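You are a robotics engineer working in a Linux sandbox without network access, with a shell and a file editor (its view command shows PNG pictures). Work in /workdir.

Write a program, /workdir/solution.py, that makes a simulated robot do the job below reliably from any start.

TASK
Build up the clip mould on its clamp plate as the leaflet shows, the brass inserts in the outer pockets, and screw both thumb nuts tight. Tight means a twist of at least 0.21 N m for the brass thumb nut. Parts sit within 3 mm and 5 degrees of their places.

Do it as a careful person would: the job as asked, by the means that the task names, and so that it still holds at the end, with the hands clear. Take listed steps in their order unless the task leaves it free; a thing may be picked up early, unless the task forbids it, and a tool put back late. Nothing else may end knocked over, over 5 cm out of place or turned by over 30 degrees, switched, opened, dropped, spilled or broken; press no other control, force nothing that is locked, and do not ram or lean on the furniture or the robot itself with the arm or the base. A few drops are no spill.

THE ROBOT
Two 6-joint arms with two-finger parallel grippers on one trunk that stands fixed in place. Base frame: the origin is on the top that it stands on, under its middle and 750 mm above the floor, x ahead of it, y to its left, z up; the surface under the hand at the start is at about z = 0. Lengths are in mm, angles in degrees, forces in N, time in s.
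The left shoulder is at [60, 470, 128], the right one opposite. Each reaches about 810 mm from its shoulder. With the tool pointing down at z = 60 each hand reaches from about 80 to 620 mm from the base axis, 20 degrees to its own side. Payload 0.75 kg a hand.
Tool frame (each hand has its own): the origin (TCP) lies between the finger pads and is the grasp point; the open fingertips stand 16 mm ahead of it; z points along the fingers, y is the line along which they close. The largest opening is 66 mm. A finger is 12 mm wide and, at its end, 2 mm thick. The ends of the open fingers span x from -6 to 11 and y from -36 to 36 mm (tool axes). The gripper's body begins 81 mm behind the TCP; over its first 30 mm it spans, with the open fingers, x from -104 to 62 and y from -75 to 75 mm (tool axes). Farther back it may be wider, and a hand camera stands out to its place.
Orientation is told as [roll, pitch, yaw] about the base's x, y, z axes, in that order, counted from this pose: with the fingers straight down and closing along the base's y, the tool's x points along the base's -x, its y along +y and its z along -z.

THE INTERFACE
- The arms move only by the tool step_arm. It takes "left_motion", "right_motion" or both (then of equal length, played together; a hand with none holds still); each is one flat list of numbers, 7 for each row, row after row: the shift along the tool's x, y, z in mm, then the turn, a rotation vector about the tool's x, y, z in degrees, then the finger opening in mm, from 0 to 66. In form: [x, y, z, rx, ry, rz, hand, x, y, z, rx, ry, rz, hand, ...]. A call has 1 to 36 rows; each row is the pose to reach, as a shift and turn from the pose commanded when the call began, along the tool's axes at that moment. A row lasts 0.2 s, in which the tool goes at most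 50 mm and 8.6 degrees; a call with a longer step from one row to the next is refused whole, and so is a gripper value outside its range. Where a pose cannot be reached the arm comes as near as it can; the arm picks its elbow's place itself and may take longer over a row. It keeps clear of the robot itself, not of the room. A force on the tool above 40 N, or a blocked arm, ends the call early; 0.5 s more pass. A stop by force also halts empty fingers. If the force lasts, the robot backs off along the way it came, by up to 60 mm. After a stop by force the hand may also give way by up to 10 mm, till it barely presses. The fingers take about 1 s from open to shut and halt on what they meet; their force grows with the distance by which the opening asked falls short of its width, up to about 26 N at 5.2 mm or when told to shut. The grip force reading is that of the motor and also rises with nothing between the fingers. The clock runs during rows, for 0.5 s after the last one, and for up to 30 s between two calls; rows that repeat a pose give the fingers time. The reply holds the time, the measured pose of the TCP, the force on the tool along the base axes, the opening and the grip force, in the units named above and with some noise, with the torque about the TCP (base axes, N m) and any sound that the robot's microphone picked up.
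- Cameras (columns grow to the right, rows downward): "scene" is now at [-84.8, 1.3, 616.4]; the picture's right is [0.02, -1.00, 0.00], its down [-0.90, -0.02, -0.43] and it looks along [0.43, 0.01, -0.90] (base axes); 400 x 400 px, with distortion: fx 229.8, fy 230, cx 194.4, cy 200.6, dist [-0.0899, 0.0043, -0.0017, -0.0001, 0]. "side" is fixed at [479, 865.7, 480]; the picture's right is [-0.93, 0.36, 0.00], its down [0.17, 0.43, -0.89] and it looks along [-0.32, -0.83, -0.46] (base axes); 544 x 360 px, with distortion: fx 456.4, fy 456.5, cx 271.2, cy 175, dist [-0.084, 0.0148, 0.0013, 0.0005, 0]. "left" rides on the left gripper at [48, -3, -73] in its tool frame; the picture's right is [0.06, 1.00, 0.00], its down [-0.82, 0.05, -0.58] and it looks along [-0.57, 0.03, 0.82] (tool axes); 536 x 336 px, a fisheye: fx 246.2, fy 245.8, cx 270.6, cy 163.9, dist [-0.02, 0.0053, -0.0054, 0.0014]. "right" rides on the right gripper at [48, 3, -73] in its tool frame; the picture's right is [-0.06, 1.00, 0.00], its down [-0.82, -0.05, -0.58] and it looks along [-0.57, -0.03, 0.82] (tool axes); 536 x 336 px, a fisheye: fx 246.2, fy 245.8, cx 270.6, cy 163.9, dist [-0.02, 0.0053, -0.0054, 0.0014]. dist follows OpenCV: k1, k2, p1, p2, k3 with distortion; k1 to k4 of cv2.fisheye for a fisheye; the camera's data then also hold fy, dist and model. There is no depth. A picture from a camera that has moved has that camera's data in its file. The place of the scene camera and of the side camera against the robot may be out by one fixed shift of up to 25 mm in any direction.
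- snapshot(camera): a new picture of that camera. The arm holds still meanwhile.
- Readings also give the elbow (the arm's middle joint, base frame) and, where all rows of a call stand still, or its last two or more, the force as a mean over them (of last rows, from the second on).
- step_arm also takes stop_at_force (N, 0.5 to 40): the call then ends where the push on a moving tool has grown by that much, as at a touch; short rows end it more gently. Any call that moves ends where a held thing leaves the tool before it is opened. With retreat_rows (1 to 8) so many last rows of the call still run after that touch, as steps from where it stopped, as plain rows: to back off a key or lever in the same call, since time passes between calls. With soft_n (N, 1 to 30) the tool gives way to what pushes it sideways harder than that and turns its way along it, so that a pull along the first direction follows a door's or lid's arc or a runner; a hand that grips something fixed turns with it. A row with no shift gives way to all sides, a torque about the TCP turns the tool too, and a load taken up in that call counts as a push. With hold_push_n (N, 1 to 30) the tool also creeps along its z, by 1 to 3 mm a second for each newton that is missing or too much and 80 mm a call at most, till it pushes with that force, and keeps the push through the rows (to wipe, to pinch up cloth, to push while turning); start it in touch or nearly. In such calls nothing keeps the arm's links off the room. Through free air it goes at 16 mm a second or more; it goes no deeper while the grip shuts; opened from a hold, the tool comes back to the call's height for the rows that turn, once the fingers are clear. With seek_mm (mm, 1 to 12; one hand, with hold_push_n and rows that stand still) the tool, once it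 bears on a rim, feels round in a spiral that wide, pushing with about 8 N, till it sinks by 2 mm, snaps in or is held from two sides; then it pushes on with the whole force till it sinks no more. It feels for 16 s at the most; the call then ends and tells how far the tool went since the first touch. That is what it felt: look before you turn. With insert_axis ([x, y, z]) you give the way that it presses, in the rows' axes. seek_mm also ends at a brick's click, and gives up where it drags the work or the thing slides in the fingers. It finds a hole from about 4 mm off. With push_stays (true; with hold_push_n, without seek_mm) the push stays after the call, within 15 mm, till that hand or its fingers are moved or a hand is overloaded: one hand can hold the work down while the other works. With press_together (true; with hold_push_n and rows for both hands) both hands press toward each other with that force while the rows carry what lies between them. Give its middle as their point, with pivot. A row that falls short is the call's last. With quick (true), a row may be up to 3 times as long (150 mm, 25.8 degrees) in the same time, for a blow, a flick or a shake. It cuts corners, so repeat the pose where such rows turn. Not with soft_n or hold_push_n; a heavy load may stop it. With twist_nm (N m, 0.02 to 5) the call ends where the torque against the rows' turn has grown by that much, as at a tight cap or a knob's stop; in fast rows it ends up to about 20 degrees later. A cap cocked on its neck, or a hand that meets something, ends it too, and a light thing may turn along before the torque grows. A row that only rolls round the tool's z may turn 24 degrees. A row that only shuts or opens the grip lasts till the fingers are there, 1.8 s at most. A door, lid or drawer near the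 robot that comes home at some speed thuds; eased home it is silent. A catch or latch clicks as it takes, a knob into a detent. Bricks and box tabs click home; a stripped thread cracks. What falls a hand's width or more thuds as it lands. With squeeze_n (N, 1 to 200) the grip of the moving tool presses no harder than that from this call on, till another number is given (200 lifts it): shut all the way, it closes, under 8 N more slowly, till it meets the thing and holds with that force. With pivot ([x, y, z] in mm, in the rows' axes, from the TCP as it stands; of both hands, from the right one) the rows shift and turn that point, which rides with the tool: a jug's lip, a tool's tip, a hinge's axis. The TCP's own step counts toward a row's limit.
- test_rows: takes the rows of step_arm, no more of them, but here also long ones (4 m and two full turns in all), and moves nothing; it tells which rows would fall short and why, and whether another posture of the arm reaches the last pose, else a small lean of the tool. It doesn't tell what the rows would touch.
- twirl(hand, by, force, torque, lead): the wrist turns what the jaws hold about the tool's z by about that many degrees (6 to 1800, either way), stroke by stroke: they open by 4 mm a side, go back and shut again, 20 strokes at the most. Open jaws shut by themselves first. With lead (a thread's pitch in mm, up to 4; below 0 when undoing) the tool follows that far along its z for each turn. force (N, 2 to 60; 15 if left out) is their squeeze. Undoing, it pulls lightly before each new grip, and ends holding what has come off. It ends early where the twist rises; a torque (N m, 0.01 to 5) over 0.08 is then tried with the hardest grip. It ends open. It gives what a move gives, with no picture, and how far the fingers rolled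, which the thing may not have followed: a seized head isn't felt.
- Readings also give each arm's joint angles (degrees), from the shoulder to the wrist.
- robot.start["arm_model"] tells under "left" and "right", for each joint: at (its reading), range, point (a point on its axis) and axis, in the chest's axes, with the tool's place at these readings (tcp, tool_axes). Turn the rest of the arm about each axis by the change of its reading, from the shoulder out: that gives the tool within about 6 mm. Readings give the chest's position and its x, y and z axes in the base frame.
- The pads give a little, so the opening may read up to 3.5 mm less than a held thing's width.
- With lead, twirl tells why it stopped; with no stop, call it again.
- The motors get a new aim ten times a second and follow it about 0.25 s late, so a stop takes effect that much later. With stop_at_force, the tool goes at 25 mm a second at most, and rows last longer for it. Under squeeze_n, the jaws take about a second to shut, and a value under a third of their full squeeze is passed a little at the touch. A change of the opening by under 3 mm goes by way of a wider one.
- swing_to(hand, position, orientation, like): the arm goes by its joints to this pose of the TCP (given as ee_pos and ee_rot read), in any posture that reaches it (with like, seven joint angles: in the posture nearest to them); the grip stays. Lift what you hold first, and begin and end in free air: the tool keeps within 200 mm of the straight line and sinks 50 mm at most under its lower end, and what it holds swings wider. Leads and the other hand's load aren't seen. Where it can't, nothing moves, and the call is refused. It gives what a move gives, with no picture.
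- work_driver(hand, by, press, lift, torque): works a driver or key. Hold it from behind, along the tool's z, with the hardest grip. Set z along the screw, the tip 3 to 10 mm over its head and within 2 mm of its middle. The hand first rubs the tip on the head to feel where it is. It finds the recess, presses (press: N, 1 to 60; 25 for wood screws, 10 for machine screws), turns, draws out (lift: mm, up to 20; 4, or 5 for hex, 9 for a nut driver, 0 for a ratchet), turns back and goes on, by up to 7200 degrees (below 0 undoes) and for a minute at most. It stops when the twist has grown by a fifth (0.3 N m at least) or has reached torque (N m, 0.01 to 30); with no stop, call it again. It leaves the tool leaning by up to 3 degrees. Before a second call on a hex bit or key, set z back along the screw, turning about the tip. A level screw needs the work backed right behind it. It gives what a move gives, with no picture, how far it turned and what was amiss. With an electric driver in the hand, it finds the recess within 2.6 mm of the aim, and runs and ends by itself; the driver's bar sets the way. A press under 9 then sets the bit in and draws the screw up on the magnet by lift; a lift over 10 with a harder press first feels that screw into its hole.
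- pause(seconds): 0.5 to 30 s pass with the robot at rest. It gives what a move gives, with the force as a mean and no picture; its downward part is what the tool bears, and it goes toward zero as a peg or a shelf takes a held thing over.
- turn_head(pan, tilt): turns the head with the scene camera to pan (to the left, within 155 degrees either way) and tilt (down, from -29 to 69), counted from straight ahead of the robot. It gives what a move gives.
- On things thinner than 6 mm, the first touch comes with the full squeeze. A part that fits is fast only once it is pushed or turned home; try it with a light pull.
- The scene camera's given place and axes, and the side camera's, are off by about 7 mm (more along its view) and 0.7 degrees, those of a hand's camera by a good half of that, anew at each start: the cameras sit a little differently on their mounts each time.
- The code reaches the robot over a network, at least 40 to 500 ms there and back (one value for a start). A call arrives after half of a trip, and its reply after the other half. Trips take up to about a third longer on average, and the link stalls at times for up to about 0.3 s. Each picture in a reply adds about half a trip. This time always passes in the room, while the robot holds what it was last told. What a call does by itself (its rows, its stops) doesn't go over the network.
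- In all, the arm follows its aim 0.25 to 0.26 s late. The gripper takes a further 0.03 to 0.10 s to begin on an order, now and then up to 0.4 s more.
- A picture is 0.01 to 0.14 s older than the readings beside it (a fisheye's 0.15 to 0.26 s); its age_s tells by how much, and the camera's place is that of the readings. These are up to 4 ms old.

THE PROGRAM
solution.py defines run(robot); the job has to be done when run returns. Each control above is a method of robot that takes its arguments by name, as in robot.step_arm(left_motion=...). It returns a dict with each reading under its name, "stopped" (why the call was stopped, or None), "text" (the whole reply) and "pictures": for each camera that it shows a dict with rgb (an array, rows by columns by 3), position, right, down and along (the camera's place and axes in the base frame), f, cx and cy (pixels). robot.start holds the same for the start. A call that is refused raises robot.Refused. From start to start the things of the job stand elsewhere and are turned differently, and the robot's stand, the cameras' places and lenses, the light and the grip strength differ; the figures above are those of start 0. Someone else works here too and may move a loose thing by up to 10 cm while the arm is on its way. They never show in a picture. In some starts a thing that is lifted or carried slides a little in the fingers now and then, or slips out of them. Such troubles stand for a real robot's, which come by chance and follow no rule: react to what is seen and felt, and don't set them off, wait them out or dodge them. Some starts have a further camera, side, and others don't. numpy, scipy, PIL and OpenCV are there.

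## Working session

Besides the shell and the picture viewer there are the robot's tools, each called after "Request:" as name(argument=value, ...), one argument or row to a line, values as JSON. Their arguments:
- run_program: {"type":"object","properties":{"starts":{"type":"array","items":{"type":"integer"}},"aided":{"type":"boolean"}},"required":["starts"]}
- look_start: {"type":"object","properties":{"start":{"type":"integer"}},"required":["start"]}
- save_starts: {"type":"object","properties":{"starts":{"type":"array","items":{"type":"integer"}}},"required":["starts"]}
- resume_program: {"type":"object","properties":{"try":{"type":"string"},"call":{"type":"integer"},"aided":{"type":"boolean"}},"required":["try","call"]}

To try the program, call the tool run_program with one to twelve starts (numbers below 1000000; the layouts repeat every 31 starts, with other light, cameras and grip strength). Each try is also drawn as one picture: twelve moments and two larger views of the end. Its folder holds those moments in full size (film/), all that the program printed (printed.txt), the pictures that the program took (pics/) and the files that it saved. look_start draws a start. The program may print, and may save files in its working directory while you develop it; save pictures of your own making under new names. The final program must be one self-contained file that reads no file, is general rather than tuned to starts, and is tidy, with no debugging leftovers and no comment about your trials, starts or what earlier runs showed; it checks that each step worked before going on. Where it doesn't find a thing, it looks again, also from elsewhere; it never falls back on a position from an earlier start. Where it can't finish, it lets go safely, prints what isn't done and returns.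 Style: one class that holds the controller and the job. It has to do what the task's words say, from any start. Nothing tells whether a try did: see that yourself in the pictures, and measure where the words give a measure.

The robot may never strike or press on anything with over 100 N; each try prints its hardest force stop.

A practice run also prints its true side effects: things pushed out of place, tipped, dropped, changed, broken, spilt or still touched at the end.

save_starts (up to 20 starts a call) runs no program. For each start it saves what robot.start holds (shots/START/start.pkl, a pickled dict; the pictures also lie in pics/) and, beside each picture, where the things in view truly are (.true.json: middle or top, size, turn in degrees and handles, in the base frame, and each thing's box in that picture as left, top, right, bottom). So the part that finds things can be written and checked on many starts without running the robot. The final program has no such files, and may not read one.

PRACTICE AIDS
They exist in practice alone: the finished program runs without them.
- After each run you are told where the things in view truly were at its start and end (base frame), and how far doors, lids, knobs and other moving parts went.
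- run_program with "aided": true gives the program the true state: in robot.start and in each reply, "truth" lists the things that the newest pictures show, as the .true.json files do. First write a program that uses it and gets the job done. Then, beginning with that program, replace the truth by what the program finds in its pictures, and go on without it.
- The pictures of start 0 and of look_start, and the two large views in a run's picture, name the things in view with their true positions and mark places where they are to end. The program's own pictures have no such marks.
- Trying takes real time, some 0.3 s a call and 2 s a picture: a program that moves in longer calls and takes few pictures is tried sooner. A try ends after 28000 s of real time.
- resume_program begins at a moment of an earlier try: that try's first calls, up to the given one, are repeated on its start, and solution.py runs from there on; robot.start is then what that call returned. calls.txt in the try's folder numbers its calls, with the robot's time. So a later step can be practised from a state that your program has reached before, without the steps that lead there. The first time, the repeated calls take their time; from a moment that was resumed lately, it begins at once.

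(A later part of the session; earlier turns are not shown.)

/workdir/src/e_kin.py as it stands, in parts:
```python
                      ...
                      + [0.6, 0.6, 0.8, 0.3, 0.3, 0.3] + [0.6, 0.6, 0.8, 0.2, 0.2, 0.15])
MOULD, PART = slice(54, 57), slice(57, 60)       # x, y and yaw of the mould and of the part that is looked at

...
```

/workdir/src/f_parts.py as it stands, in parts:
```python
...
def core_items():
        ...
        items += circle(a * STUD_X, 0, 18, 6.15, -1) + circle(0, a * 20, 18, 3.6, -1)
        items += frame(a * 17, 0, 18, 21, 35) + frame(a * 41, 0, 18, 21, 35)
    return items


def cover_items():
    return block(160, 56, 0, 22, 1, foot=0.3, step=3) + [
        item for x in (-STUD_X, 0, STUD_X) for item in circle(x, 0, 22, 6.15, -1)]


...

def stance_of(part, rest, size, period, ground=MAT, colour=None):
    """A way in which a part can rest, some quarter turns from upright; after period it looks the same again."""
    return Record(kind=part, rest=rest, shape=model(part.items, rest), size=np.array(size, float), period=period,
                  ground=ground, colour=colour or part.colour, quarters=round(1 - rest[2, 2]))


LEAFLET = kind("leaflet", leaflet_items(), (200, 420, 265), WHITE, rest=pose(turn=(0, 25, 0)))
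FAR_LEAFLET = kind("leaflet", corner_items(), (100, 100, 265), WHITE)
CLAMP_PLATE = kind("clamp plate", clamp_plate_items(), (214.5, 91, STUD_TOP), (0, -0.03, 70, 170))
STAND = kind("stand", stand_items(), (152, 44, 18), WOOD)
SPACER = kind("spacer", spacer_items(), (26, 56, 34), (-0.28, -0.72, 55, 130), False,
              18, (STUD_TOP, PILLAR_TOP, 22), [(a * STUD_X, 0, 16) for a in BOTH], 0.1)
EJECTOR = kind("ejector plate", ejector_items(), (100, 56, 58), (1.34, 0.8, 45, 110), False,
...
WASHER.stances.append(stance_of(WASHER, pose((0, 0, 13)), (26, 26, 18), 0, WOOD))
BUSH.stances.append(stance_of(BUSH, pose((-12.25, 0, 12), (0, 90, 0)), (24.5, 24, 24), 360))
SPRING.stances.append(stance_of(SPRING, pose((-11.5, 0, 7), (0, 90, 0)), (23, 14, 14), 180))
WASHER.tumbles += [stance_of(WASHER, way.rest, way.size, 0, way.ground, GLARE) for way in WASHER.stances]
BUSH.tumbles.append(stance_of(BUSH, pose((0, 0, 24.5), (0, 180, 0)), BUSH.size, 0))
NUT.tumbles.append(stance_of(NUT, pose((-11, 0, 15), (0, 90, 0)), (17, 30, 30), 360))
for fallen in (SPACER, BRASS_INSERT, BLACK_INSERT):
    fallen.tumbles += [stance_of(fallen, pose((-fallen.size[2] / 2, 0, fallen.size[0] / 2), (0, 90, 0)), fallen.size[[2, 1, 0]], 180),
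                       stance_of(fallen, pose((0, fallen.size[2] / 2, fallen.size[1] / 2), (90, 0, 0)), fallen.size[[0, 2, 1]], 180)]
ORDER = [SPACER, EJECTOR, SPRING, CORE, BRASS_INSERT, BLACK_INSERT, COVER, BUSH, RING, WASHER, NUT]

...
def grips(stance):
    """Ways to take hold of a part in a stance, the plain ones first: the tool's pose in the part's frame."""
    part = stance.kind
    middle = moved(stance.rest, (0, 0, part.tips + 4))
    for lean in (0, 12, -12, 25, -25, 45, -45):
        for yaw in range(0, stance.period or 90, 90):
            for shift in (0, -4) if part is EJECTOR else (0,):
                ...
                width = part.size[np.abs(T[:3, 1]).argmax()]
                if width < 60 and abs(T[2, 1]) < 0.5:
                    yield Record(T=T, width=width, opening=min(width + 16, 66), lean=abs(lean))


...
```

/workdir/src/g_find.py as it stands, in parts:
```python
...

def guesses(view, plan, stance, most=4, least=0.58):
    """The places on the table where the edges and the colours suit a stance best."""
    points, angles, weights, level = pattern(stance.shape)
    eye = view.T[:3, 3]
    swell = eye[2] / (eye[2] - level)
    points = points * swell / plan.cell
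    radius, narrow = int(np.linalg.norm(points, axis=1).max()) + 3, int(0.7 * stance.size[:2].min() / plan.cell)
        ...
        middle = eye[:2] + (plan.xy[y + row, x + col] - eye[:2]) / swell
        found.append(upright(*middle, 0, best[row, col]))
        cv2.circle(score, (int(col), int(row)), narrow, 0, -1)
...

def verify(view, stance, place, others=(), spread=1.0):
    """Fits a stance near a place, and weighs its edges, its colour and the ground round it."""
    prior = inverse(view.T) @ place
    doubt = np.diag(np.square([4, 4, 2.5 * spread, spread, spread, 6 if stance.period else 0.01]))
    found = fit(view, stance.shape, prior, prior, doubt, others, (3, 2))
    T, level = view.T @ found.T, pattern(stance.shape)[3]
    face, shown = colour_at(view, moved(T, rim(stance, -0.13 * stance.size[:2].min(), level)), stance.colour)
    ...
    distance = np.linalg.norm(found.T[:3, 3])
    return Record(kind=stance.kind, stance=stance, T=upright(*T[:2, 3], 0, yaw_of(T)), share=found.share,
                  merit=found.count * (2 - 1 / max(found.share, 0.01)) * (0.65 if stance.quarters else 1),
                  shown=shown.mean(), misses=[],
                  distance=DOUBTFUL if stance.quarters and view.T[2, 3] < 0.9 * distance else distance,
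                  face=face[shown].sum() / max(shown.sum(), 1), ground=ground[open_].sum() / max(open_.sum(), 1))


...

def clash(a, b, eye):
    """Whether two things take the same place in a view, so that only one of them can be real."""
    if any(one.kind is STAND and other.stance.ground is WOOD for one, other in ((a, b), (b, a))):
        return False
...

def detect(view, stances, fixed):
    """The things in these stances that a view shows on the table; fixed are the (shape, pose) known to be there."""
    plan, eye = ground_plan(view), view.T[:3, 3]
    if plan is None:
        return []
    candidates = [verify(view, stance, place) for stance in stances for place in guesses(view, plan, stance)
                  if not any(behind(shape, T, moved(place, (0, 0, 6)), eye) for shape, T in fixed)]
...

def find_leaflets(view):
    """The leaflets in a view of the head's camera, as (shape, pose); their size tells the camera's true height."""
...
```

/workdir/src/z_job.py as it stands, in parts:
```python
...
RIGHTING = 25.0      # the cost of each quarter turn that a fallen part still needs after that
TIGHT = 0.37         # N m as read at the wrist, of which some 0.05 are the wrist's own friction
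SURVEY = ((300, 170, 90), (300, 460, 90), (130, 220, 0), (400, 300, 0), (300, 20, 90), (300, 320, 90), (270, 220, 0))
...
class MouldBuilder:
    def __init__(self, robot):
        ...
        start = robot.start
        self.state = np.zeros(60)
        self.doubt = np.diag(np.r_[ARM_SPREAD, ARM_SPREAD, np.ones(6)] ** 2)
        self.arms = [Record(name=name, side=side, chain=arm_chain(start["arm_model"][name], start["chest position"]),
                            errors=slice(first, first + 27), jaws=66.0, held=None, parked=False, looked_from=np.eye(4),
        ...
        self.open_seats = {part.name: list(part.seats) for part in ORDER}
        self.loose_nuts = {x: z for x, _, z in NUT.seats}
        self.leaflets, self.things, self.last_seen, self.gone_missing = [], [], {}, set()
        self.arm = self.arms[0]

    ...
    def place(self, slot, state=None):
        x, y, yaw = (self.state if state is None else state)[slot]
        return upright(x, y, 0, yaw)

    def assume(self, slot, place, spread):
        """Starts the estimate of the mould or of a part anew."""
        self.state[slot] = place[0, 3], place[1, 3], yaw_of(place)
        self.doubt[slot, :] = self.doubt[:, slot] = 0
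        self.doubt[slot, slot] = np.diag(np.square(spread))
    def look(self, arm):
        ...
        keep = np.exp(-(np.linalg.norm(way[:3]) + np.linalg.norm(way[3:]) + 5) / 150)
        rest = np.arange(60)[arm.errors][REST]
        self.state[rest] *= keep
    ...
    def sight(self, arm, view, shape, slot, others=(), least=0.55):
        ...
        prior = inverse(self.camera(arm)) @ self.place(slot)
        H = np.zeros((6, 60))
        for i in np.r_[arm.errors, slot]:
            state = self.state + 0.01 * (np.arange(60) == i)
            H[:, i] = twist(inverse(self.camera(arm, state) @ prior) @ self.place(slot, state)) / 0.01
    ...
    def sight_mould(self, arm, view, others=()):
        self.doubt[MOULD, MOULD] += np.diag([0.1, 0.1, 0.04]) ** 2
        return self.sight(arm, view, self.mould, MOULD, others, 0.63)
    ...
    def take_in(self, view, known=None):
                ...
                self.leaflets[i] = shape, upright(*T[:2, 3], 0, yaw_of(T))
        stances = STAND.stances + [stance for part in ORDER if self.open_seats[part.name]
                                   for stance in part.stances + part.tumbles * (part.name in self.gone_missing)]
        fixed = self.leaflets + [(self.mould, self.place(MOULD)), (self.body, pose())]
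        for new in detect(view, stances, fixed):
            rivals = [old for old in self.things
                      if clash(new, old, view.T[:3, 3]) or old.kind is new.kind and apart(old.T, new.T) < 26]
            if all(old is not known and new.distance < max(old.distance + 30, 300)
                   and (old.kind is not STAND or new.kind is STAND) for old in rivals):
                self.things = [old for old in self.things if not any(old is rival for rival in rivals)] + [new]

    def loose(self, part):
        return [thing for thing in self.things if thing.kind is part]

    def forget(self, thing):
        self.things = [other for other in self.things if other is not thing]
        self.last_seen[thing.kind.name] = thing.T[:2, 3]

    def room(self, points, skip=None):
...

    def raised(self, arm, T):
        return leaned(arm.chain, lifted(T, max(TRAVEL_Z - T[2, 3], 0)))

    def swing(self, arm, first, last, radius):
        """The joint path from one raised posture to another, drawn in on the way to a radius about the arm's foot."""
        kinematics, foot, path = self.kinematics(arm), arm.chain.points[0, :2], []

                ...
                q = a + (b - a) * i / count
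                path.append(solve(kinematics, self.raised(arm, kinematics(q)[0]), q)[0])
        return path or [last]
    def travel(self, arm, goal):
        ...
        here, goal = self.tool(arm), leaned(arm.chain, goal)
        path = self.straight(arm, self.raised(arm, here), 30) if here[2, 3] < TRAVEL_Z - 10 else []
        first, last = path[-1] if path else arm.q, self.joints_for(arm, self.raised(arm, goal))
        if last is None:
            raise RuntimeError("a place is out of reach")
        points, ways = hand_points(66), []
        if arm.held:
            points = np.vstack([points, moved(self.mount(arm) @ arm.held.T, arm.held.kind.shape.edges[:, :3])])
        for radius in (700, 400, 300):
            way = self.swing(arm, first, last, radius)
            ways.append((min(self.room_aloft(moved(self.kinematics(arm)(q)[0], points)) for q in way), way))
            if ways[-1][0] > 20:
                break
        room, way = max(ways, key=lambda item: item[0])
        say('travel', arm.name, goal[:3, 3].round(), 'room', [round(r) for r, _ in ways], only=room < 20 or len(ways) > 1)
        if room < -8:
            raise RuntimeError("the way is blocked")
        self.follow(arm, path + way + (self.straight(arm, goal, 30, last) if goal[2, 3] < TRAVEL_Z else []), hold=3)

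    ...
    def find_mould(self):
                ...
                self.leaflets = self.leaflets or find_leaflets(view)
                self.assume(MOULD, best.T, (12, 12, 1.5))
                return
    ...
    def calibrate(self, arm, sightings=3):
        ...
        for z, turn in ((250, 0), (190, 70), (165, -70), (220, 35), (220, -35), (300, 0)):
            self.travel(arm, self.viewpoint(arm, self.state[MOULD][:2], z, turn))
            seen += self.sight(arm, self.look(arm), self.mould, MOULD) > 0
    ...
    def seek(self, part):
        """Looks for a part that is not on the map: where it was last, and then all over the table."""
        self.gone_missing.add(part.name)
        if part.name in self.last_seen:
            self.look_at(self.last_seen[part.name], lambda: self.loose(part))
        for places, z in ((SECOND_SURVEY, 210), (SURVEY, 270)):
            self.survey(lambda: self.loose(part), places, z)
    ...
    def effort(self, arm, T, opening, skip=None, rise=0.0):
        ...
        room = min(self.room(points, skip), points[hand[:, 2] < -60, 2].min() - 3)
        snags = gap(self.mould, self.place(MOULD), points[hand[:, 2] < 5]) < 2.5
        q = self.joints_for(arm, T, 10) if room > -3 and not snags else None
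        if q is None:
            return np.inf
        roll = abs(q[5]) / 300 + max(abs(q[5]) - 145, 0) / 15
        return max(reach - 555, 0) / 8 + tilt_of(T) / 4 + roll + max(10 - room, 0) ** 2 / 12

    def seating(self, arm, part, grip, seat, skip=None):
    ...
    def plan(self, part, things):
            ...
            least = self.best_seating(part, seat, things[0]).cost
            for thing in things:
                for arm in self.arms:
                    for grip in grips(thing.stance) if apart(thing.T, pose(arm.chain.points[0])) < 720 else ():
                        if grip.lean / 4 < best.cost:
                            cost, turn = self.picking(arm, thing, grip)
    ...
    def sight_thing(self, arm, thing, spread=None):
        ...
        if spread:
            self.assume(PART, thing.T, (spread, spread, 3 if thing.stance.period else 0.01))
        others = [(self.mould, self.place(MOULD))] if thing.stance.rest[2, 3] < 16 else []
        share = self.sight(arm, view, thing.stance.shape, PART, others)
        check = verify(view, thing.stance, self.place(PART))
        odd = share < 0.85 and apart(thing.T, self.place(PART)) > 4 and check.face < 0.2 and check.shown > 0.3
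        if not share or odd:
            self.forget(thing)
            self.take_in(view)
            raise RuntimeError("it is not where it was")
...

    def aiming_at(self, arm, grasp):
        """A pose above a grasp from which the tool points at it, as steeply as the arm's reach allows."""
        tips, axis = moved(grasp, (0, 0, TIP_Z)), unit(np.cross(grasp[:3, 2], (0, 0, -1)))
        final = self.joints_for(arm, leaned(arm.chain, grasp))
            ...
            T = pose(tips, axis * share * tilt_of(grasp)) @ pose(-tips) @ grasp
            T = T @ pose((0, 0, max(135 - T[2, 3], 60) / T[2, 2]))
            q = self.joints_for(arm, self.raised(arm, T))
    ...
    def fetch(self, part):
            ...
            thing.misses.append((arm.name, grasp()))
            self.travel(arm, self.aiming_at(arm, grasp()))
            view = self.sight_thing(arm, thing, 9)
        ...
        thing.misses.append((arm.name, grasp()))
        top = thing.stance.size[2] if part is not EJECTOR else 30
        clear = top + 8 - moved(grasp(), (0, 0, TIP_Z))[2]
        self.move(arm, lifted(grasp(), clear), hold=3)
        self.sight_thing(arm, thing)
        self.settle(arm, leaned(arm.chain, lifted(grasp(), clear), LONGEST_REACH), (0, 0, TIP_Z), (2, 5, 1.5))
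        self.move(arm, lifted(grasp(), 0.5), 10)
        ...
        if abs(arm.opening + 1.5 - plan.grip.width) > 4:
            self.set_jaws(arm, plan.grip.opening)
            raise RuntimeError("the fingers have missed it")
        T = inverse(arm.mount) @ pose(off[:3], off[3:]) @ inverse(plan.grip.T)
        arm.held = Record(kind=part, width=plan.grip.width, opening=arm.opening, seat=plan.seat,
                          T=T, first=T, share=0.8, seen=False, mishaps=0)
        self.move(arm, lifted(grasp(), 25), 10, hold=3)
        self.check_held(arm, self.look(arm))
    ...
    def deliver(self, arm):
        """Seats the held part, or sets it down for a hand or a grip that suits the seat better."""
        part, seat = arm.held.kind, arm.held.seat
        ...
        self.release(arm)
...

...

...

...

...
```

View /workdir/v/a.png

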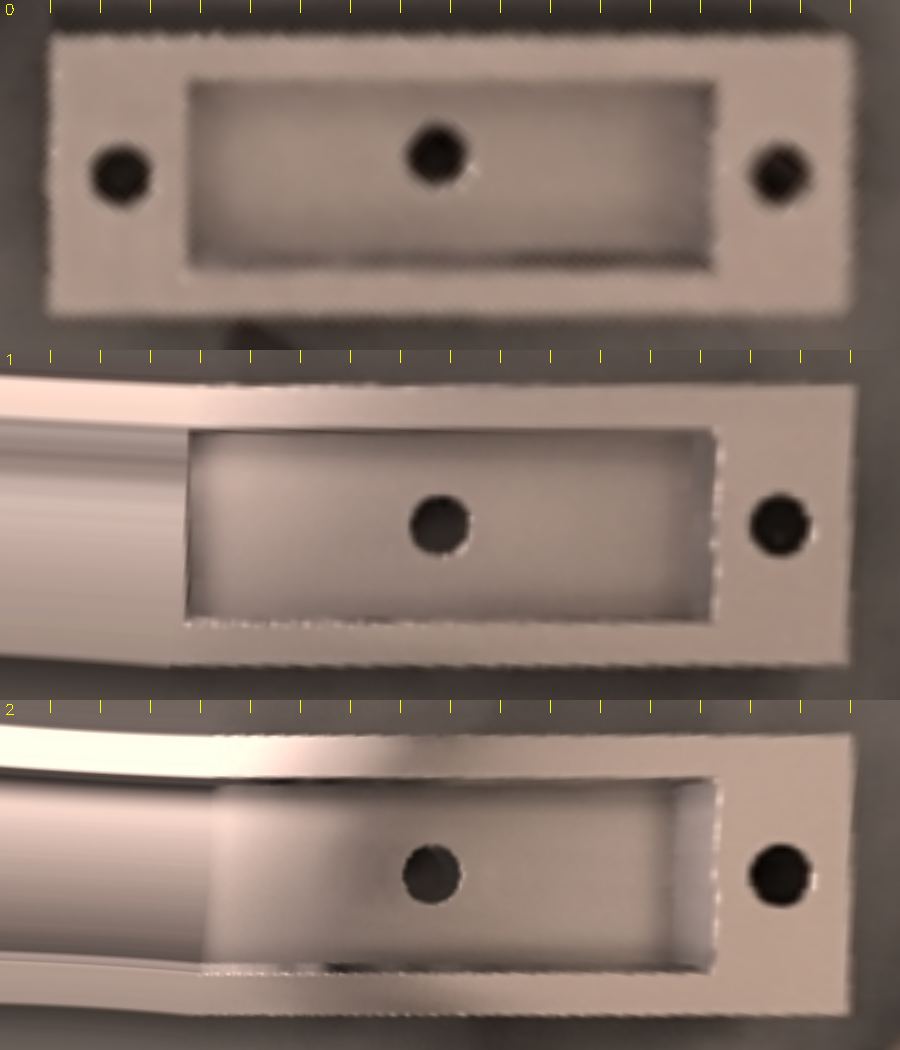

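```bash
cd /workdir && cat ed.py && cat > e1.py <<'E'
from ed import sub
sub('src/e_kin.py','MOULD, PART = slice(54, 57), slice(57, 60)       # x, y and yaw of the mould and of the part that is looked at',
 'MOULD, PART = slice(54, 60), slice(60, 66)       # the errors in the places of the mould and of the part in view\nUNKNOWNS = 66')
sub('src/f_parts.py',[
('''        items += frame(a * 17, 0, 18, 21, 35) + frame(a * 41, 0, 18, 21, 35)
    return items
''','''        items += frame(a * 17, 0, 18, 21, 35) + frame(a * 41, 0, 18, 21, 35)
        for x, y, radius in ((STUD_X, 0, 6.15), (0, 20, 3.6), (17, 0, 2.6), (41, 0, 2.6)):
            items += circle(a * x, a * y, 0, radius, -1)
    return items
'''),
('''    return block(160, 56, 0, 22, 1, foot=0.3, step=3) + [
        item for x in (-STUD_X, 0, STUD_X) for item in circle(x, 0, 22, 6.15, -1)]
''','''    items = block(160, 56, 0, 22, 1, foot=0.3, step=3) + frame(0, 0, 0, 105, 39)
    for x, z in ((-STUD_X, 0), (STUD_X, 0), (-STUD_X, 22), (0, 22), (STUD_X, 22)):
        items += circle(x, 0, z, 6.15, -1)
    return items
'''),
('''def stance_of(part, rest, size, period, ground=MAT, colour=None):
    """A way in which a part can rest, some quarter turns from upright; after period it looks the same again."""
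    return Record(kind=part, rest=rest, shape=model(part.items, rest), size=np.array(size, float), period=period,
                  ground=ground, colour=colour or part.colour, quarters=round(1 - rest[2, 2]))
''','''def stance_of(part, rest, size, period, ground=MAT, colour=None):
    """A way in which a part can rest, some quarter turns from upright; after period it looks the same again."""
    return Record(kind=part, rest=rest, shape=model(part.items, rest), size=np.array(size, float), period=period,
                  ground=ground, colour=colour or part.colour, quarters=round(1 - rest[2, 2]), grips=[])


def tipped(part, turn, period):
    """The stance of a part that is turned over by a rotation vector."""
    T = pose(turn=turn)
    size = np.abs(T[:3, :3]) @ part.size
    return stance_of(part, pose((0, 0, size[2] / 2)) @ T @ pose((0, 0, -part.size[2] / 2)), size, period)
'''),
('''BUSH.stances.append(stance_of(BUSH, pose((-12.25, 0, 12), (0, 90, 0)), (24.5, 24, 24), 360))
SPRING.stances.append(stance_of(SPRING, pose((-11.5, 0, 7), (0, 90, 0)), (23, 14, 14), 180))
''','''BUSH.stances.append(tipped(BUSH, (0, 90, 0), 360))
SPRING.stances.append(tipped(SPRING, (0, 90, 0), 180))
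'''),
('BUSH.tumbles.append(stance_of(BUSH, pose((0, 0, 24.5), (0, 180, 0)), BUSH.size, 0))','BUSH.tumbles.append(tipped(BUSH, (0, 180, 0), 0))'),
('''    fallen.tumbles += [stance_of(fallen, pose((-fallen.size[2] / 2, 0, fallen.size[0] / 2), (0, 90, 0)), fallen.size[[2, 1, 0]], 180),
                       stance_of(fallen, pose((0, fallen.size[2] / 2, fallen.size[1] / 2), (90, 0, 0)), fallen.size[[0, 2, 1]], 180)]
''','''    fallen.tumbles += [tipped(fallen, (0, 90, 0), 180), tipped(fallen, (90, 0, 0), 180)]
for fallen in (CORE, COVER):
    fallen.tumbles += [tipped(fallen, (0, 90, 0), 360), tipped(fallen, (0, 180, 0), 180)]
'''),
('''    part = stance.kind
    middle = moved(stance.rest, (0, 0, part.tips + 4))
    for lean in (0, 12, -12, 25, -25, 45, -45):
''','''    part, hand = stance.kind, hand_points(66)
    middle = moved(stance.rest, (0, 0, part.tips + 4))
    for lean in () if stance.grips else (0, 12, -12, 25, -25, 45, -45):
'''),
('''                if width < 60 and abs(T[2, 1]) < 0.5:
                    yield Record(T=T, width=width, opening=min(width + 16, 66), lean=abs(lean))
''','''                if width < 60 and abs(T[2, 1]) < 0.5 and gap(part.shape, pose(), moved(T, hand[hand[:, 2] < -60])) > 20:
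                    stance.grips.append(Record(T=T, width=width, opening=min(width + 16, 66), lean=abs(lean)))
    return stance.grips
'''),
])
sub('src/g_find.py',[
('''def guesses(view, plan, stance, most=4, least=0.58):
    """The places on the table where the edges and the colours suit a stance best."""
    points, angles, weights, level = pattern(stance.shape)
    eye = view.T[:3, 3]
    swell = eye[2] / (eye[2] - level)
''','''def guesses(view, plan, stance, most=4, least=0.58, base=0.0):
    """The places on the table, or so high above it, where the edges and the colours suit a stance best."""
    points, angles, weights, level = pattern(stance.shape)
    eye = view.T[:3, 3]
    if eye[2] < base + level + 70:
        return []
    swell = eye[2] / (eye[2] - base - level)
'''),
('found.append(upright(*middle, 0, best[row, col]))','found.append(upright(*middle, base, best[row, col]))'),
('''def verify(view, stance, place, others=(), spread=1.0):
    """Fits a stance near a place, and weighs its edges, its colour and the ground round it."""
    prior = inverse(view.T) @ place
    doubt = np.diag(np.square([4, 4, 2.5 * spread, spread, spread, 6 if stance.period else 0.01]))
    found = fit(view, stance.shape, prior, prior, doubt, others, (3, 2))
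''','''def thing_at(stance, T, distance, perched=False):
    """An entry of the map, seen from a distance; a perched thing lies on another one or leans on it."""
    return Record(kind=stance.kind, stance=stance, T=T if perched else upright(*T[:2, 3], 0, yaw_of(T)),
                  distance=distance, perched=perched, misses=[])


def verify(view, stance, place, perched=False):
    """Fits a stance near a place, and weighs its edges, its colour and the ground round it."""
    prior = inverse(view.T) @ place
    doubt = np.diag(np.square([*((6, 6, 12, 12, 12) if perched else (4, 4, 2.5, 1, 1)), 6 if stance.period else 0.01]))
    found = fit(view, stance.shape, prior, prior, doubt, (), (4, 3, 2) if perched else (3, 2))
'''),
('''    return Record(kind=stance.kind, stance=stance, T=upright(*T[:2, 3], 0, yaw_of(T)), share=found.share,
                  merit=found.count * (2 - 1 / max(found.share, 0.01)) * (0.65 if stance.quarters else 1),
                  shown=shown.mean(), misses=[],
                  distance=DOUBTFUL if stance.quarters and view.T[2, 3] < 0.9 * distance else distance,
                  face=face[shown].sum() / max(shown.sum(), 1), ground=ground[open_].sum() / max(open_.sum(), 1))
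''','''    thing = thing_at(stance, T, DOUBTFUL if stance.quarters and view.T[2, 3] < 0.9 * distance else distance, perched)
    thing.share, thing.match = found.share, found.share - 0.4 * found.rms
    thing.merit = found.count * (2 - 1 / max(found.share, 0.01)) * (0.65 if stance.quarters == 1 else 1)
    thing.shown, thing.face = shown.mean(), face[shown].sum() / max(shown.sum(), 1)
    thing.ground = ground[open_].sum() / max(open_.sum(), 1)
    return thing
'''),
('''def clash(a, b, eye):
    """Whether two things take the same place in a view, so that only one of them can be real."""
''','''def top_of(thing):
    return moved(thing.T @ thing.stance.rest, thing.stance.shape.edges[:, :3])[:, 2].max()


def in_line(a, b, eye):
    """Whether two points are seen in about the same direction."""
    return np.linalg.norm(np.cross(unit(a - eye), b - eye)) < 11


def clash(a, b, eye):
    """Whether two things take the same place in a view, so that only one of them can be real."""
    if a.perched or b.perched:
        return a.kind is b.kind and in_line(middle_of(a), middle_of(b), eye)
'''),
('''def detect(view, stances, fixed):
    """The things in these stances that a view shows on the table; fixed are the (shape, pose) known to be there."""
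    plan, eye = ground_plan(view), view.T[:3, 3]
    if plan is None:
        return []
''','''def detect(view, plan, stances, fixed):
    """The things in these stances that a view shows on the table; fixed are the (shape, pose) known to be there."""
    eye = view.T[:3, 3]
'''),
('''def find_leaflets(view):''','''def detect_perched(view, plan, part, possible):
    """Where a view shows a fallen part at any height and tilt, among the places that are possible for it."""
    def best(things, most):
        kept = []
        for thing in sorted(things, key=lambda thing: -thing.match):
            if (thing.face > 0.35 and thing.shown > 0.85 and possible(thing)
                    and not any(clash(thing, other, view.T[:3, 3]) for other in kept)):
                kept.append(thing)
        return kept[:most]

    def tilted(thing):
        pivot = pose((0, 0, pattern(thing.stance.shape)[3]))
        turns = [(tilt * np.cos(a), tilt * np.sin(a), 0) for tilt in (15, 32) for a in np.arange(8) * np.pi / 4]
        return [verify(view, thing.stance, thing.T @ pivot @ pose(turn=turn) @ inverse(pivot), True) for turn in turns]

    found = []
    for stance in part.stances[:1] + [stance for stance in part.stances + part.tumbles if stance.quarters]:
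        rough = [verify(view, stance, place, True) for base in np.arange(5, 115, 10 + 600 / stance.size.max())
                 for place in guesses(view, plan, stance, 3, 0.5, base)]
        found += [fine for thing in best(rough, 3) for fine in [thing] + tilted(thing)]
    return best([thing for thing in found if thing.share > 0.8], 2)


def find_leaflets(view):'''),
])
sub('src/z_job.py',[
('''        self.state = np.zeros(60)
        self.doubt = np.diag(np.r_[ARM_SPREAD, ARM_SPREAD, np.ones(6)] ** 2)
''','''        self.state, self.assumed = np.zeros(UNKNOWNS), {}
        self.doubt = np.diag(np.r_[ARM_SPREAD, ARM_SPREAD, np.ones(12)] ** 2)
'''),
('''        self.loose_nuts = {x: z for x, _, z in NUT.seats}
        self.leaflets, self.things, self.last_seen, self.gone_missing = [], [], {}, set()
''','''        self.loose_nuts = [Record(x=x, z=z, strokes=0) for x, _, z in NUT.seats]
        self.leaflets, self.things, self.losses, self.gone_missing = [], [], [], set()
'''),
('''        x, y, yaw = (self.state if state is None else state)[slot]
        return upright(x, y, 0, yaw)
''','''        return self.assumed[slot.start] @ pose(*(self.state if state is None else state)[slot].reshape(2, 3))
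'''),
('''        self.state[slot] = place[0, 3], place[1, 3], yaw_of(place)
''','''        self.assumed[slot.start], self.state[slot] = place, 0
'''),
('rest = np.arange(60)[arm.errors][REST]','rest = np.arange(UNKNOWNS)[arm.errors][REST]'),
('H = np.zeros((6, 60))','H = np.zeros((6, UNKNOWNS))'),
('(np.arange(60) == i)','(np.arange(UNKNOWNS) == i)'),
('np.diag([0.1, 0.1, 0.04]) ** 2','np.diag([0.1, 0.1, 0, 0, 0, 0.04]) ** 2'),
('''        stances = STAND.stances + [stance for part in ORDER if self.open_seats[part.name]
                                   for stance in part.stances + part.tumbles * (part.name in self.gone_missing)]
        fixed = self.leaflets + [(self.mould, self.place(MOULD)), (self.body, pose())]
        for new in detect(view, stances, fixed):
            rivals = [old for old in self.things
                      if clash(new, old, view.T[:3, 3]) or old.kind is new.kind and apart(old.T, new.T) < 26]
            if all(old is not known and new.distance < max(old.distance + 30, 300)
                   and (old.kind is not STAND or new.kind is STAND) for old in rivals):
                self.things = [old for old in self.things if not any(old is rival for rival in rivals)] + [new]

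    def loose(self, part):
        return [thing for thing in self.things if thing.kind is part]

    def forget(self, thing):
        self.things = [other for other in self.things if other is not thing]
        self.last_seen[thing.kind.name] = thing.T[:2, 3]
''','''        for new in self.things_in(view):
            rivals = [old for old in self.things
                      if clash(new, old, view.T[:3, 3]) or old.kind is new.kind and apart(old.T, new.T) < 26]
            phantom = sum(loss.unseen and loss.kind is new.kind and apart(loss.T, new.T) < 15 for loss in self.losses) > 2
            if not phantom and all(old is not known and new.distance < max(old.distance + 30, 300)
                                   and (old.kind is not STAND or new.kind is STAND) for old in rivals):
                self.forget(*rivals)
                self.things.append(new)

    def things_in(self, view):
        """The wanted parts that a view shows; those that have gone missing may lie any way up, and on anything."""
        plan, eye, mould = ground_plan(view), view.T[:3, 3], self.place(MOULD)
        if plan is None:
            return []

        def possible(thing):
            middle, part = middle_of(thing), thing.kind
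            filled = [seat for seat in part.seats if seat not in self.open_seats[part.name]]
            return (0 < middle[2] < 135 and gap(self.mould, mould, [middle]) > -2
                    and not any(behind(shape, T, middle, eye, 20) for shape, T in fixed)
                    and not any(in_line(middle, moved(mould @ pose(seat), (0, 0, part.size[2] / 2)), eye) for seat in filled))

        wanted = [part for part in ORDER if self.open_seats[part.name]]
        stances = [stance for part in wanted for stance in part.stances + part.tumbles * (part.name in self.gone_missing)]
        fixed = self.leaflets + [(self.body, pose())]
        things = detect(view, plan, STAND.stances + stances, fixed + [(self.mould, mould)])
        for part in wanted:
            if part.name in self.gone_missing and any(apart(T, view.T) < 200 for T in self.lost_at(part)):
                for new in detect_perched(view, plan, part, possible):
                    rivals = [thing for thing in things if clash(new, thing, eye)]
                    askew = new.T[2, 3] > 8 or tilt_of(new.T) > 8
                    if all(askew and new.match > thing.match + 0.06 for thing in rivals):
                        things = [thing for thing in things if not clash(new, thing, eye)] + [new]
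        return things

    def loose(self, part):
        return [thing for thing in self.things if thing.kind is part]

    def forget(self, *things):
        self.things = [other for other in self.things if not any(other is thing for thing in things)]

    def note_loss(self, part, T, unseen=False):
        """Keeps the place where track of a part was lost; unseen if a closer look did not bear it out."""
        self.losses.append(Record(kind=part, T=T, unseen=unseen))

    def lost_at(self, part):
        """The different places where parts of a kind were lost, the latest first."""
        places = []
        for loss in self.losses[::-1]:
            if loss.kind is part and all(apart(loss.T, T) > 60 for T in places):
                places.append(loss.T)
        return places
'''),
# safe height
('''    def raised(self, arm, T):
        return leaned(arm.chain, lifted(T, max(TRAVEL_Z - T[2, 3], 0)))

    def swing(self, arm, first, last, radius):
        """The joint path from one raised posture to another, drawn in on the way to a radius about the arm's foot."""
''','''    def raised(self, arm, T, z=TRAVEL_Z):
        return leaned(arm.chain, lifted(T, max(z - T[2, 3], 0)))

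    def swing(self, arm, first, last, z, radius):
        """The joint path between two postures, at a height and drawn in on the way to a radius about the arm's foot."""
'''),
('self.raised(arm, kinematics(q)[0]), q)[0])','self.raised(arm, kinematics(q)[0], z), q)[0])'),
('''        path = self.straight(arm, self.raised(arm, here), 30) if here[2, 3] < TRAVEL_Z - 10 else []
        first, last = path[-1] if path else arm.q, self.joints_for(arm, self.raised(arm, goal))
        if last is None:
            raise RuntimeError("a place is out of reach")
        points, ways = hand_points(66), []
        if arm.held:
            points = np.vstack([points, moved(self.mount(arm) @ arm.held.T, arm.held.kind.shape.edges[:, :3])])
        for radius in (700, 400, 300):
            way = self.swing(arm, first, last, radius)
''','''        points, ways = hand_points(66), []
        if arm.held:
            points = np.vstack([points, moved(self.mount(arm) @ arm.held.T, arm.held.kind.shape.edges[:, :3])])
        hang = max(-(points @ T[2, :3]).min() for T in (here, goal))
        z = max(TRAVEL_Z, max([STUD_TOP] + [top_of(thing) for thing in self.things]) + hang + 20)
        path = self.straight(arm, self.raised(arm, here, z), 30) if here[2, 3] < z - 10 else []
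        first, last = path[-1] if path else arm.q, self.joints_for(arm, self.raised(arm, goal, z))
        if last is None:
            raise RuntimeError("a place is out of reach")
        for radius in (700, 400, 300):
            way = self.swing(arm, first, last, z, radius)
'''),
('if goal[2, 3] < TRAVEL_Z else []), hold=3)','if goal[2, 3] < z else []), hold=3)'),
('self.assume(MOULD, best.T, (12, 12, 1.5))','self.assume(MOULD, best.T, (12, 12, 0, 0, 0, 1.5))'),
('self.viewpoint(arm, self.state[MOULD][:2], z, turn)','self.viewpoint(arm, self.place(MOULD)[:2, 3], z, turn)'),
('self.nearest_arm(self.state[MOULD][:2])','self.nearest_arm(self.place(MOULD)[:2, 3])'),
('''        """Looks for a part that is not on the map: where it was last, and then all over the table."""
        self.gone_missing.add(part.name)
        if part.name in self.last_seen:
            self.look_at(self.last_seen[part.name], lambda: self.loose(part))
''','''        """Looks for a part that is not on the map: where it was lost, and then all over the table."""
        self.gone_missing.add(part.name)
        for T in self.lost_at(part)[:3]:
            self.look_at(T[:2, 3], lambda: self.loose(part))
'''),
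('''        snags = gap(self.mould, self.place(MOULD), points[hand[:, 2] < 5]) < 2.5
        q = self.joints_for(arm, T, 10) if room > -3 and not snags else None
        if q is None:
            return np.inf
        roll = abs(q[5]) / 300 + max(abs(q[5]) - 145, 0) / 15
        return max(reach - 555, 0) / 8 + tilt_of(T) / 4 + roll + max(10 - room, 0) ** 2 / 12
''','''        snags = gap(self.mould, self.place(MOULD), points[hand[:, 2] < 5]) < 2.5 or points[:, 2].min() < -2
        q = self.joints_for(arm, T, 10) if room > -3 and not snags else None
        if q is None or q[4] < 12 or tilt_of(T) > 20 and self.joints_for(arm, self.raised(arm, T, T[2, 3] + 150), 8) is None:
            return np.inf
        wrist = abs(q[5]) / 300 + max(abs(q[5]) - 145, 0) / 15 + max(35 - q[4], 0) / 4
        return max(reach - 555, 0) / 8 + tilt_of(T) / 4 + wrist + max(10 - room, 0) ** 2 / 12
'''),
('''            for thing in things:
                self.forget(thing)
            raise RuntimeError("no hand can get at it")
''','''            self.forget(*things)
            self.note_loss(part, things[0].T)
            raise RuntimeError("no hand can get at it")
'''),
('''            self.assume(PART, thing.T, (spread, spread, 3 if thing.stance.period else 0.01))
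        others = [(self.mould, self.place(MOULD))] if thing.stance.rest[2, 3] < 16 else []
        share = self.sight(arm, view, thing.stance.shape, PART, others)
        check = verify(view, thing.stance, self.place(PART))
        odd = share < 0.85 and apart(thing.T, self.place(PART)) > 4 and check.face < 0.2 and check.shown > 0.3
        if not share or odd:
            self.forget(thing)
''','''            free = (6, 8, 8) if thing.perched else (0, 0, 0)
            self.assume(PART, thing.T, (spread, spread, *free, 3 if thing.stance.period else 0))
        others = [] if thing.perched else [(self.mould, self.place(MOULD))]
        share = self.sight(arm, view, thing.stance.shape, PART, others)
        check = verify(view, thing.stance, self.place(PART))
        odd = share < 0.85 and apart(thing.T, self.place(PART)) > 4 and check.face < 0.2 and check.shown > 0.3
        if not share or odd:
            self.forget(thing)
            self.note_loss(thing.kind, thing.T, unseen=True)
'''),
('''    def aiming_at(self, arm, grasp):
        """A pose above a grasp from which the tool points at it, as steeply as the arm's reach allows."""
''','''    def aiming_at(self, arm, grasp, z):
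        """A pose above a grasp, at least z high, from which the tool points at it as steeply as its reach allows."""
'''),
('max(135 - T[2, 3], 60) / T[2, 2]','max(z - T[2, 3], 60) / T[2, 2]'),
('self.travel(arm, self.aiming_at(arm, grasp()))','self.travel(arm, self.aiming_at(arm, grasp(), max(135, top_of(thing) + 35)))'),
('''        top = thing.stance.size[2] if part is not EJECTOR else 30
        clear = top + 8 - moved(grasp(), (0, 0, TIP_Z))[2]
        self.move(arm, lifted(grasp(), clear), hold=3)
        self.sight_thing(arm, thing)
''','''        clear = top_of(thing) + (-20 if part is EJECTOR else 8) - moved(grasp(), (0, 0, TIP_Z))[2]
        self.move(arm, lifted(grasp(), clear), hold=3)
        self.sight_thing(arm, thing, 3 * thing.perched)
'''),
('''            self.set_jaws(arm, plan.grip.opening)
            raise RuntimeError("the fingers have missed it")
''','''            self.note_loss(part, thing.T)
            self.set_jaws(arm, plan.grip.opening)
            raise RuntimeError("the fingers have missed it")
'''),
('''                          T=T, first=T, share=0.8, seen=False, mishaps=0)
''','''                          T=T, first=T, share=0.8, seen=False, mishaps=0, taken_at=self.tool(arm))
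'''),
('''        part, seat = arm.held.kind, arm.held.seat
        grip = Record(''','''        part, seat = arm.held.kind, arm.held.seat
        if arm.held.mishaps > 3:
            self.put_back(arm)
            return
        grip = Record('''),
('''        self.things.append(Record(kind=part, stance=stance, T=upright(*place[:2, 3], 0, yaw_of(place)),
                                  distance=250, misses=[]))
''','''        self.things.append(thing_at(stance, place, 250))

    def put_back(self, arm):
        """Returns the held part to where it was taken from."""
        self.travel(arm, lifted(arm.held.taken_at, 60))
        self.move(arm, arm.held.taken_at, 5, free=False)
        self.release(arm)
'''),
('''        self.set_jaws(arm, arm.opening + 11)
        arm.held = None
''','''        self.set_jaws(arm, arm.opening + 11)
        self.let_go_at = self.tool(arm)
        arm.held = None
'''),
('''                hanging.append((found.share, *off))
        if len(hanging) > felt_in and max(hanging)[0] > 0.6 + 0.15 * felt_in:
            _, x, y, z, roll, pitch, yaw = max(hanging)
            stance = stance_of(part, pose((0, 0, seat[2] + z), (roll, pitch, 0)), part.size + (0, 0, seat[2] + z), 360)
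            T = self.place(MOULD) @ upright(seat[0] + x, seat[1] + y, 0, yaw)
            self.things.append(Record(kind=part, stance=stance, T=T, distance=0, misses=[]))
        elif felt_in:
            self.tick_off(part, seat)
''','''                hanging.append((found.share, *off))
        if len(hanging) > felt_in and max(hanging)[0] > 0.6 + 0.15 * felt_in:
            T = self.place(MOULD) @ pose(seat) @ pose(*np.reshape(max(hanging)[1:], (2, 3)))
            self.things.append(thing_at(part.stances[0], T, 0, perched=True))
        elif felt_in:
            self.tick_off(part, seat)
        else:
            self.note_loss(part, self.place(MOULD) @ pose(seat))
'''),
('self.last_seen[part.name] = self.tool(arm)[:2, 3]','self.note_loss(part, self.tool(arm))'),
])
sub('src/z_job.py','        self.let_go_at = self.tool(arm)\n','')
sub('src/z_job.py','''        self.move(arm, arm.held.taken_at, 5, free=False)
''','''        self.move(arm, arm.held.taken_at, 5, free=False)
        self.note_loss(arm.held.kind, arm.held.taken_at)
''')
s=open('src/z_job.py').read()
a=s.index('    def over_nut(');b=s.index('    def tighten(')
s=s[:a]+'''    def nut_pose(self, nut):
        return self.place(MOULD) @ pose((nut.x, 0, nut.z))

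    def nut_grip(self, arm, nut):
        return upright(*moved(self.nut_pose(nut), (0, 0, NUT.tips + TIP_Z)), yaw_of(self.tool(arm)) + 180) @ DOWN

    def over_nut(self, arm, nut):
        """Rolls the open hand back over a nut, measures how high that stands, and centres on it."""
        self.roll(arm, -160 + arm.side * arm.q[5])
        view = self.look(arm)
        self.sight_mould(arm, view, [(NUT.shape, self.nut_pose(nut))])
        found = locate(view, NUT.shape, inverse(view.T) @ self.nut_pose(nut), (0.5, 0.5, 3, 1, 1, 0.01))
        if found.share > 0.5:
            nut.z = (view.T @ found.T)[2, 3]
        say('nut', twist(inverse(self.place(MOULD)) @ view.T @ found.T), f'{found.share:.2f}')
        self.settle(arm, self.nut_grip(arm, nut), (0, 0, 10), (1, 1.5, 1), 4)

'''+s[b:]
a=s.index('    def screw_down(');b=s.index('    def back_off(')
s=s[:a]+'''    def screw_down(self, nut):
        """Runs a nut down its stud stroke by stroke, slowly near the end; tells whether it has got tight."""
        stud = self.nut_pose(nut)[:2, 3]
        arm = self.nearest_arm(stud)
        self.use(arm)
        arm.jaws = 40.0
        above = self.viewpoint(arm, stud, TRAVEL_Z, 0)
        above[:2, 3] = stud
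        self.travel(arm, above)
        self.sight_mould(arm, self.look(arm), [(NUT.shape, self.nut_pose(nut))])
        self.move(arm, lifted(self.nut_grip(arm, nut), 2), 10)
        tight, last_stroke = False, nut.strokes + 14
        while not tight and nut.strokes < last_stroke:
            self.over_nut(arm, nut)
            near_end = min(nut.z, THREAD_START - nut.strokes * STROKE / 360 * PITCH) < NUT_SEAT + 2
            nut.strokes += 1
            self.set_jaws(arm, 0, squeeze_n=200 if near_end else 10)
            if nut.z > THREAD_START - 2:
                self.send(arm, [self.bearing_down(arm, 2.0)] * 2)
            if near_end:
                tight = self.tighten(arm)
            else:
                self.roll(arm, STROKE)
                say('stroke', self.reply[arm.name + "_ft_torque"][2], arm.opening)
            self.relax(arm)
            self.set_jaws(arm, 40)
            nut.z = max(nut.z - STROKE / 360 * PITCH, NUT_SEAT)
        self.rise(arm)
        return tight and nut.z < NUT_SEAT + 3

'''+s[b:]
open('src/z_job.py','w').write(s)
sub('src/z_job.py',[
('''        for x in list(self.loose_nuts):
            say('===== screw', x)
            self.persist(lambda: self.screw_down(x), self.back_off, 3)
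            del self.loose_nuts[x]
''','''        while self.loose_nuts:
            say('===== screw')
            self.persist(lambda: self.screw_down(self.loose_nuts[0]), self.back_off, 3)
            self.loose_nuts.pop(0)
'''),
('''        """Stands whatever is still in the hand on a free place of the table."""
        if self.holds(self.arm):
            self.set_down(self.arm, [])
        self.arm.held = None
        return True
''','''        """Stands whatever is still in the hand on a free place of the table, or else where it was taken from."""
        arm = self.arm
        if self.holds(arm):
            arm.held.mishaps += 1
            self.put_back(arm) if arm.held.mishaps > 2 else self.set_down(arm, [])
        arm.held = None
        return True
'''),
('''TIGHT = 0.37 ''','''STROKE = 315.0       # how far the wrist turns a nut in one go
TIGHT = 0.37 '''),
])
E
PYTHONPATH=. python e1.py && python - <<'E'
import sys;sys.path.insert(0,'/workdir')
from off import *
for k in ORDER:
    print(k.name,[(s.quarters,len(grips(s)),s.size.round(),s.rest[:3,3].round(1)) for s in k.stances+k.tumbles])
E
```

```text
def sub(p,pairs,new=None):
    if new is not None: pairs=[(pairs,new)]
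    p='/workdir/'+p;s=open(p).read()
    for a,b in pairs:
        assert s.count(a)==1,(s.count(a),a)
        s=s.replace(a,b)
    open(p,'w').write(s)
def cut(p,a,b,new):
    """replace from marker a up to (not including) marker b"""
    p='/workdir/'+p;s=open(p).read();assert s.count(a)==1,(s.count(a),a)
    i=s.index(a);j=s.index(b,i+1) if b else len(s)
    open(p,'w').write(s[:i]+new+s[j:])
spacer [(0, 14, array([26., 56., 34.]), array([0., 0., 0.])), (1, 7, array([34., 56., 26.]), array([-17.,   0.,  13.])), (1, 7, array([26., 34., 56.]), array([ 0., 17., 28.]))]
ejector plate [(0, 10, array([100.,  56.,  58.]), array([0., 0., 0.]))]
spring [(0, 7, array([14., 14., 23.]), array([0., 0., 0.])), (1, 7, array([23., 14., 14.]), array([-11.5,   0. ,   7. ]))]
core plate [(0, 6, array([160.,  56.,  18.]), array([0., 0., 0.])), (1, 2, array([ 18.,  56., 160.]), array([-9.,  0., 80.])), (2, 6, array([160.,  56.,  18.]), array([-0.,  0., 18.]))]
brass insert [(0, 14, array([20., 34., 16.]), array([0., 0., 0.])), (1, 7, array([16., 34., 20.]), array([-8.,  0., 10.])), (1, 7, array([20., 16., 34.]), array([ 0.,  8., 17.]))]
black insert [(0, 14, array([20., 34., 16.]), array([0., 0., 0.])), (1, 7, array([16., 34., 20.]), array([-8.,  0., 10.])), (1, 7, array([20., 16., 34.]), array([ 0.,  8., 17.]))]
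cover plate [(0, 6, array([160.,  56.,  22.]), array([0., 0., 0.])), (1, 2, array([ 22.,  56., 160.]), array([-11.,   0.,  80.])), (2, 6, array([160.,  56.,  22.]), array([-0.,  0., 22.]))]
sprue bush [(0, 7, array([24., 24., 24.]), array([0., 0., 0.])), (1, 14, array([24., 24., 24.]), array([-12.2,   0. ,  12. ])), (2, 7, array([24., 24., 25.]), array([-0. ,  0. , 24.5]))]
locating ring [(0, 7, array([48., 48., 10.]), array([0., 0., 0.]))]
washer [(0, 7, array([26., 26.,  5.]), array([0., 0., 0.])), (0, 7, array([26., 26., 18.]), array([ 0.,  0., 13.])), (0, 7, array([26., 26.,  5.]), array([0., 0., 0.])), (0, 7, array([26., 26., 18.]), array([ 0.,  0., 13.]))]
thumb nut [(0, 7, array([30., 30., 17.]), array([0., 0., 0.])), (1, 14, array([17., 30., 30.]), array([-11.,   0.,  15.]))]
```

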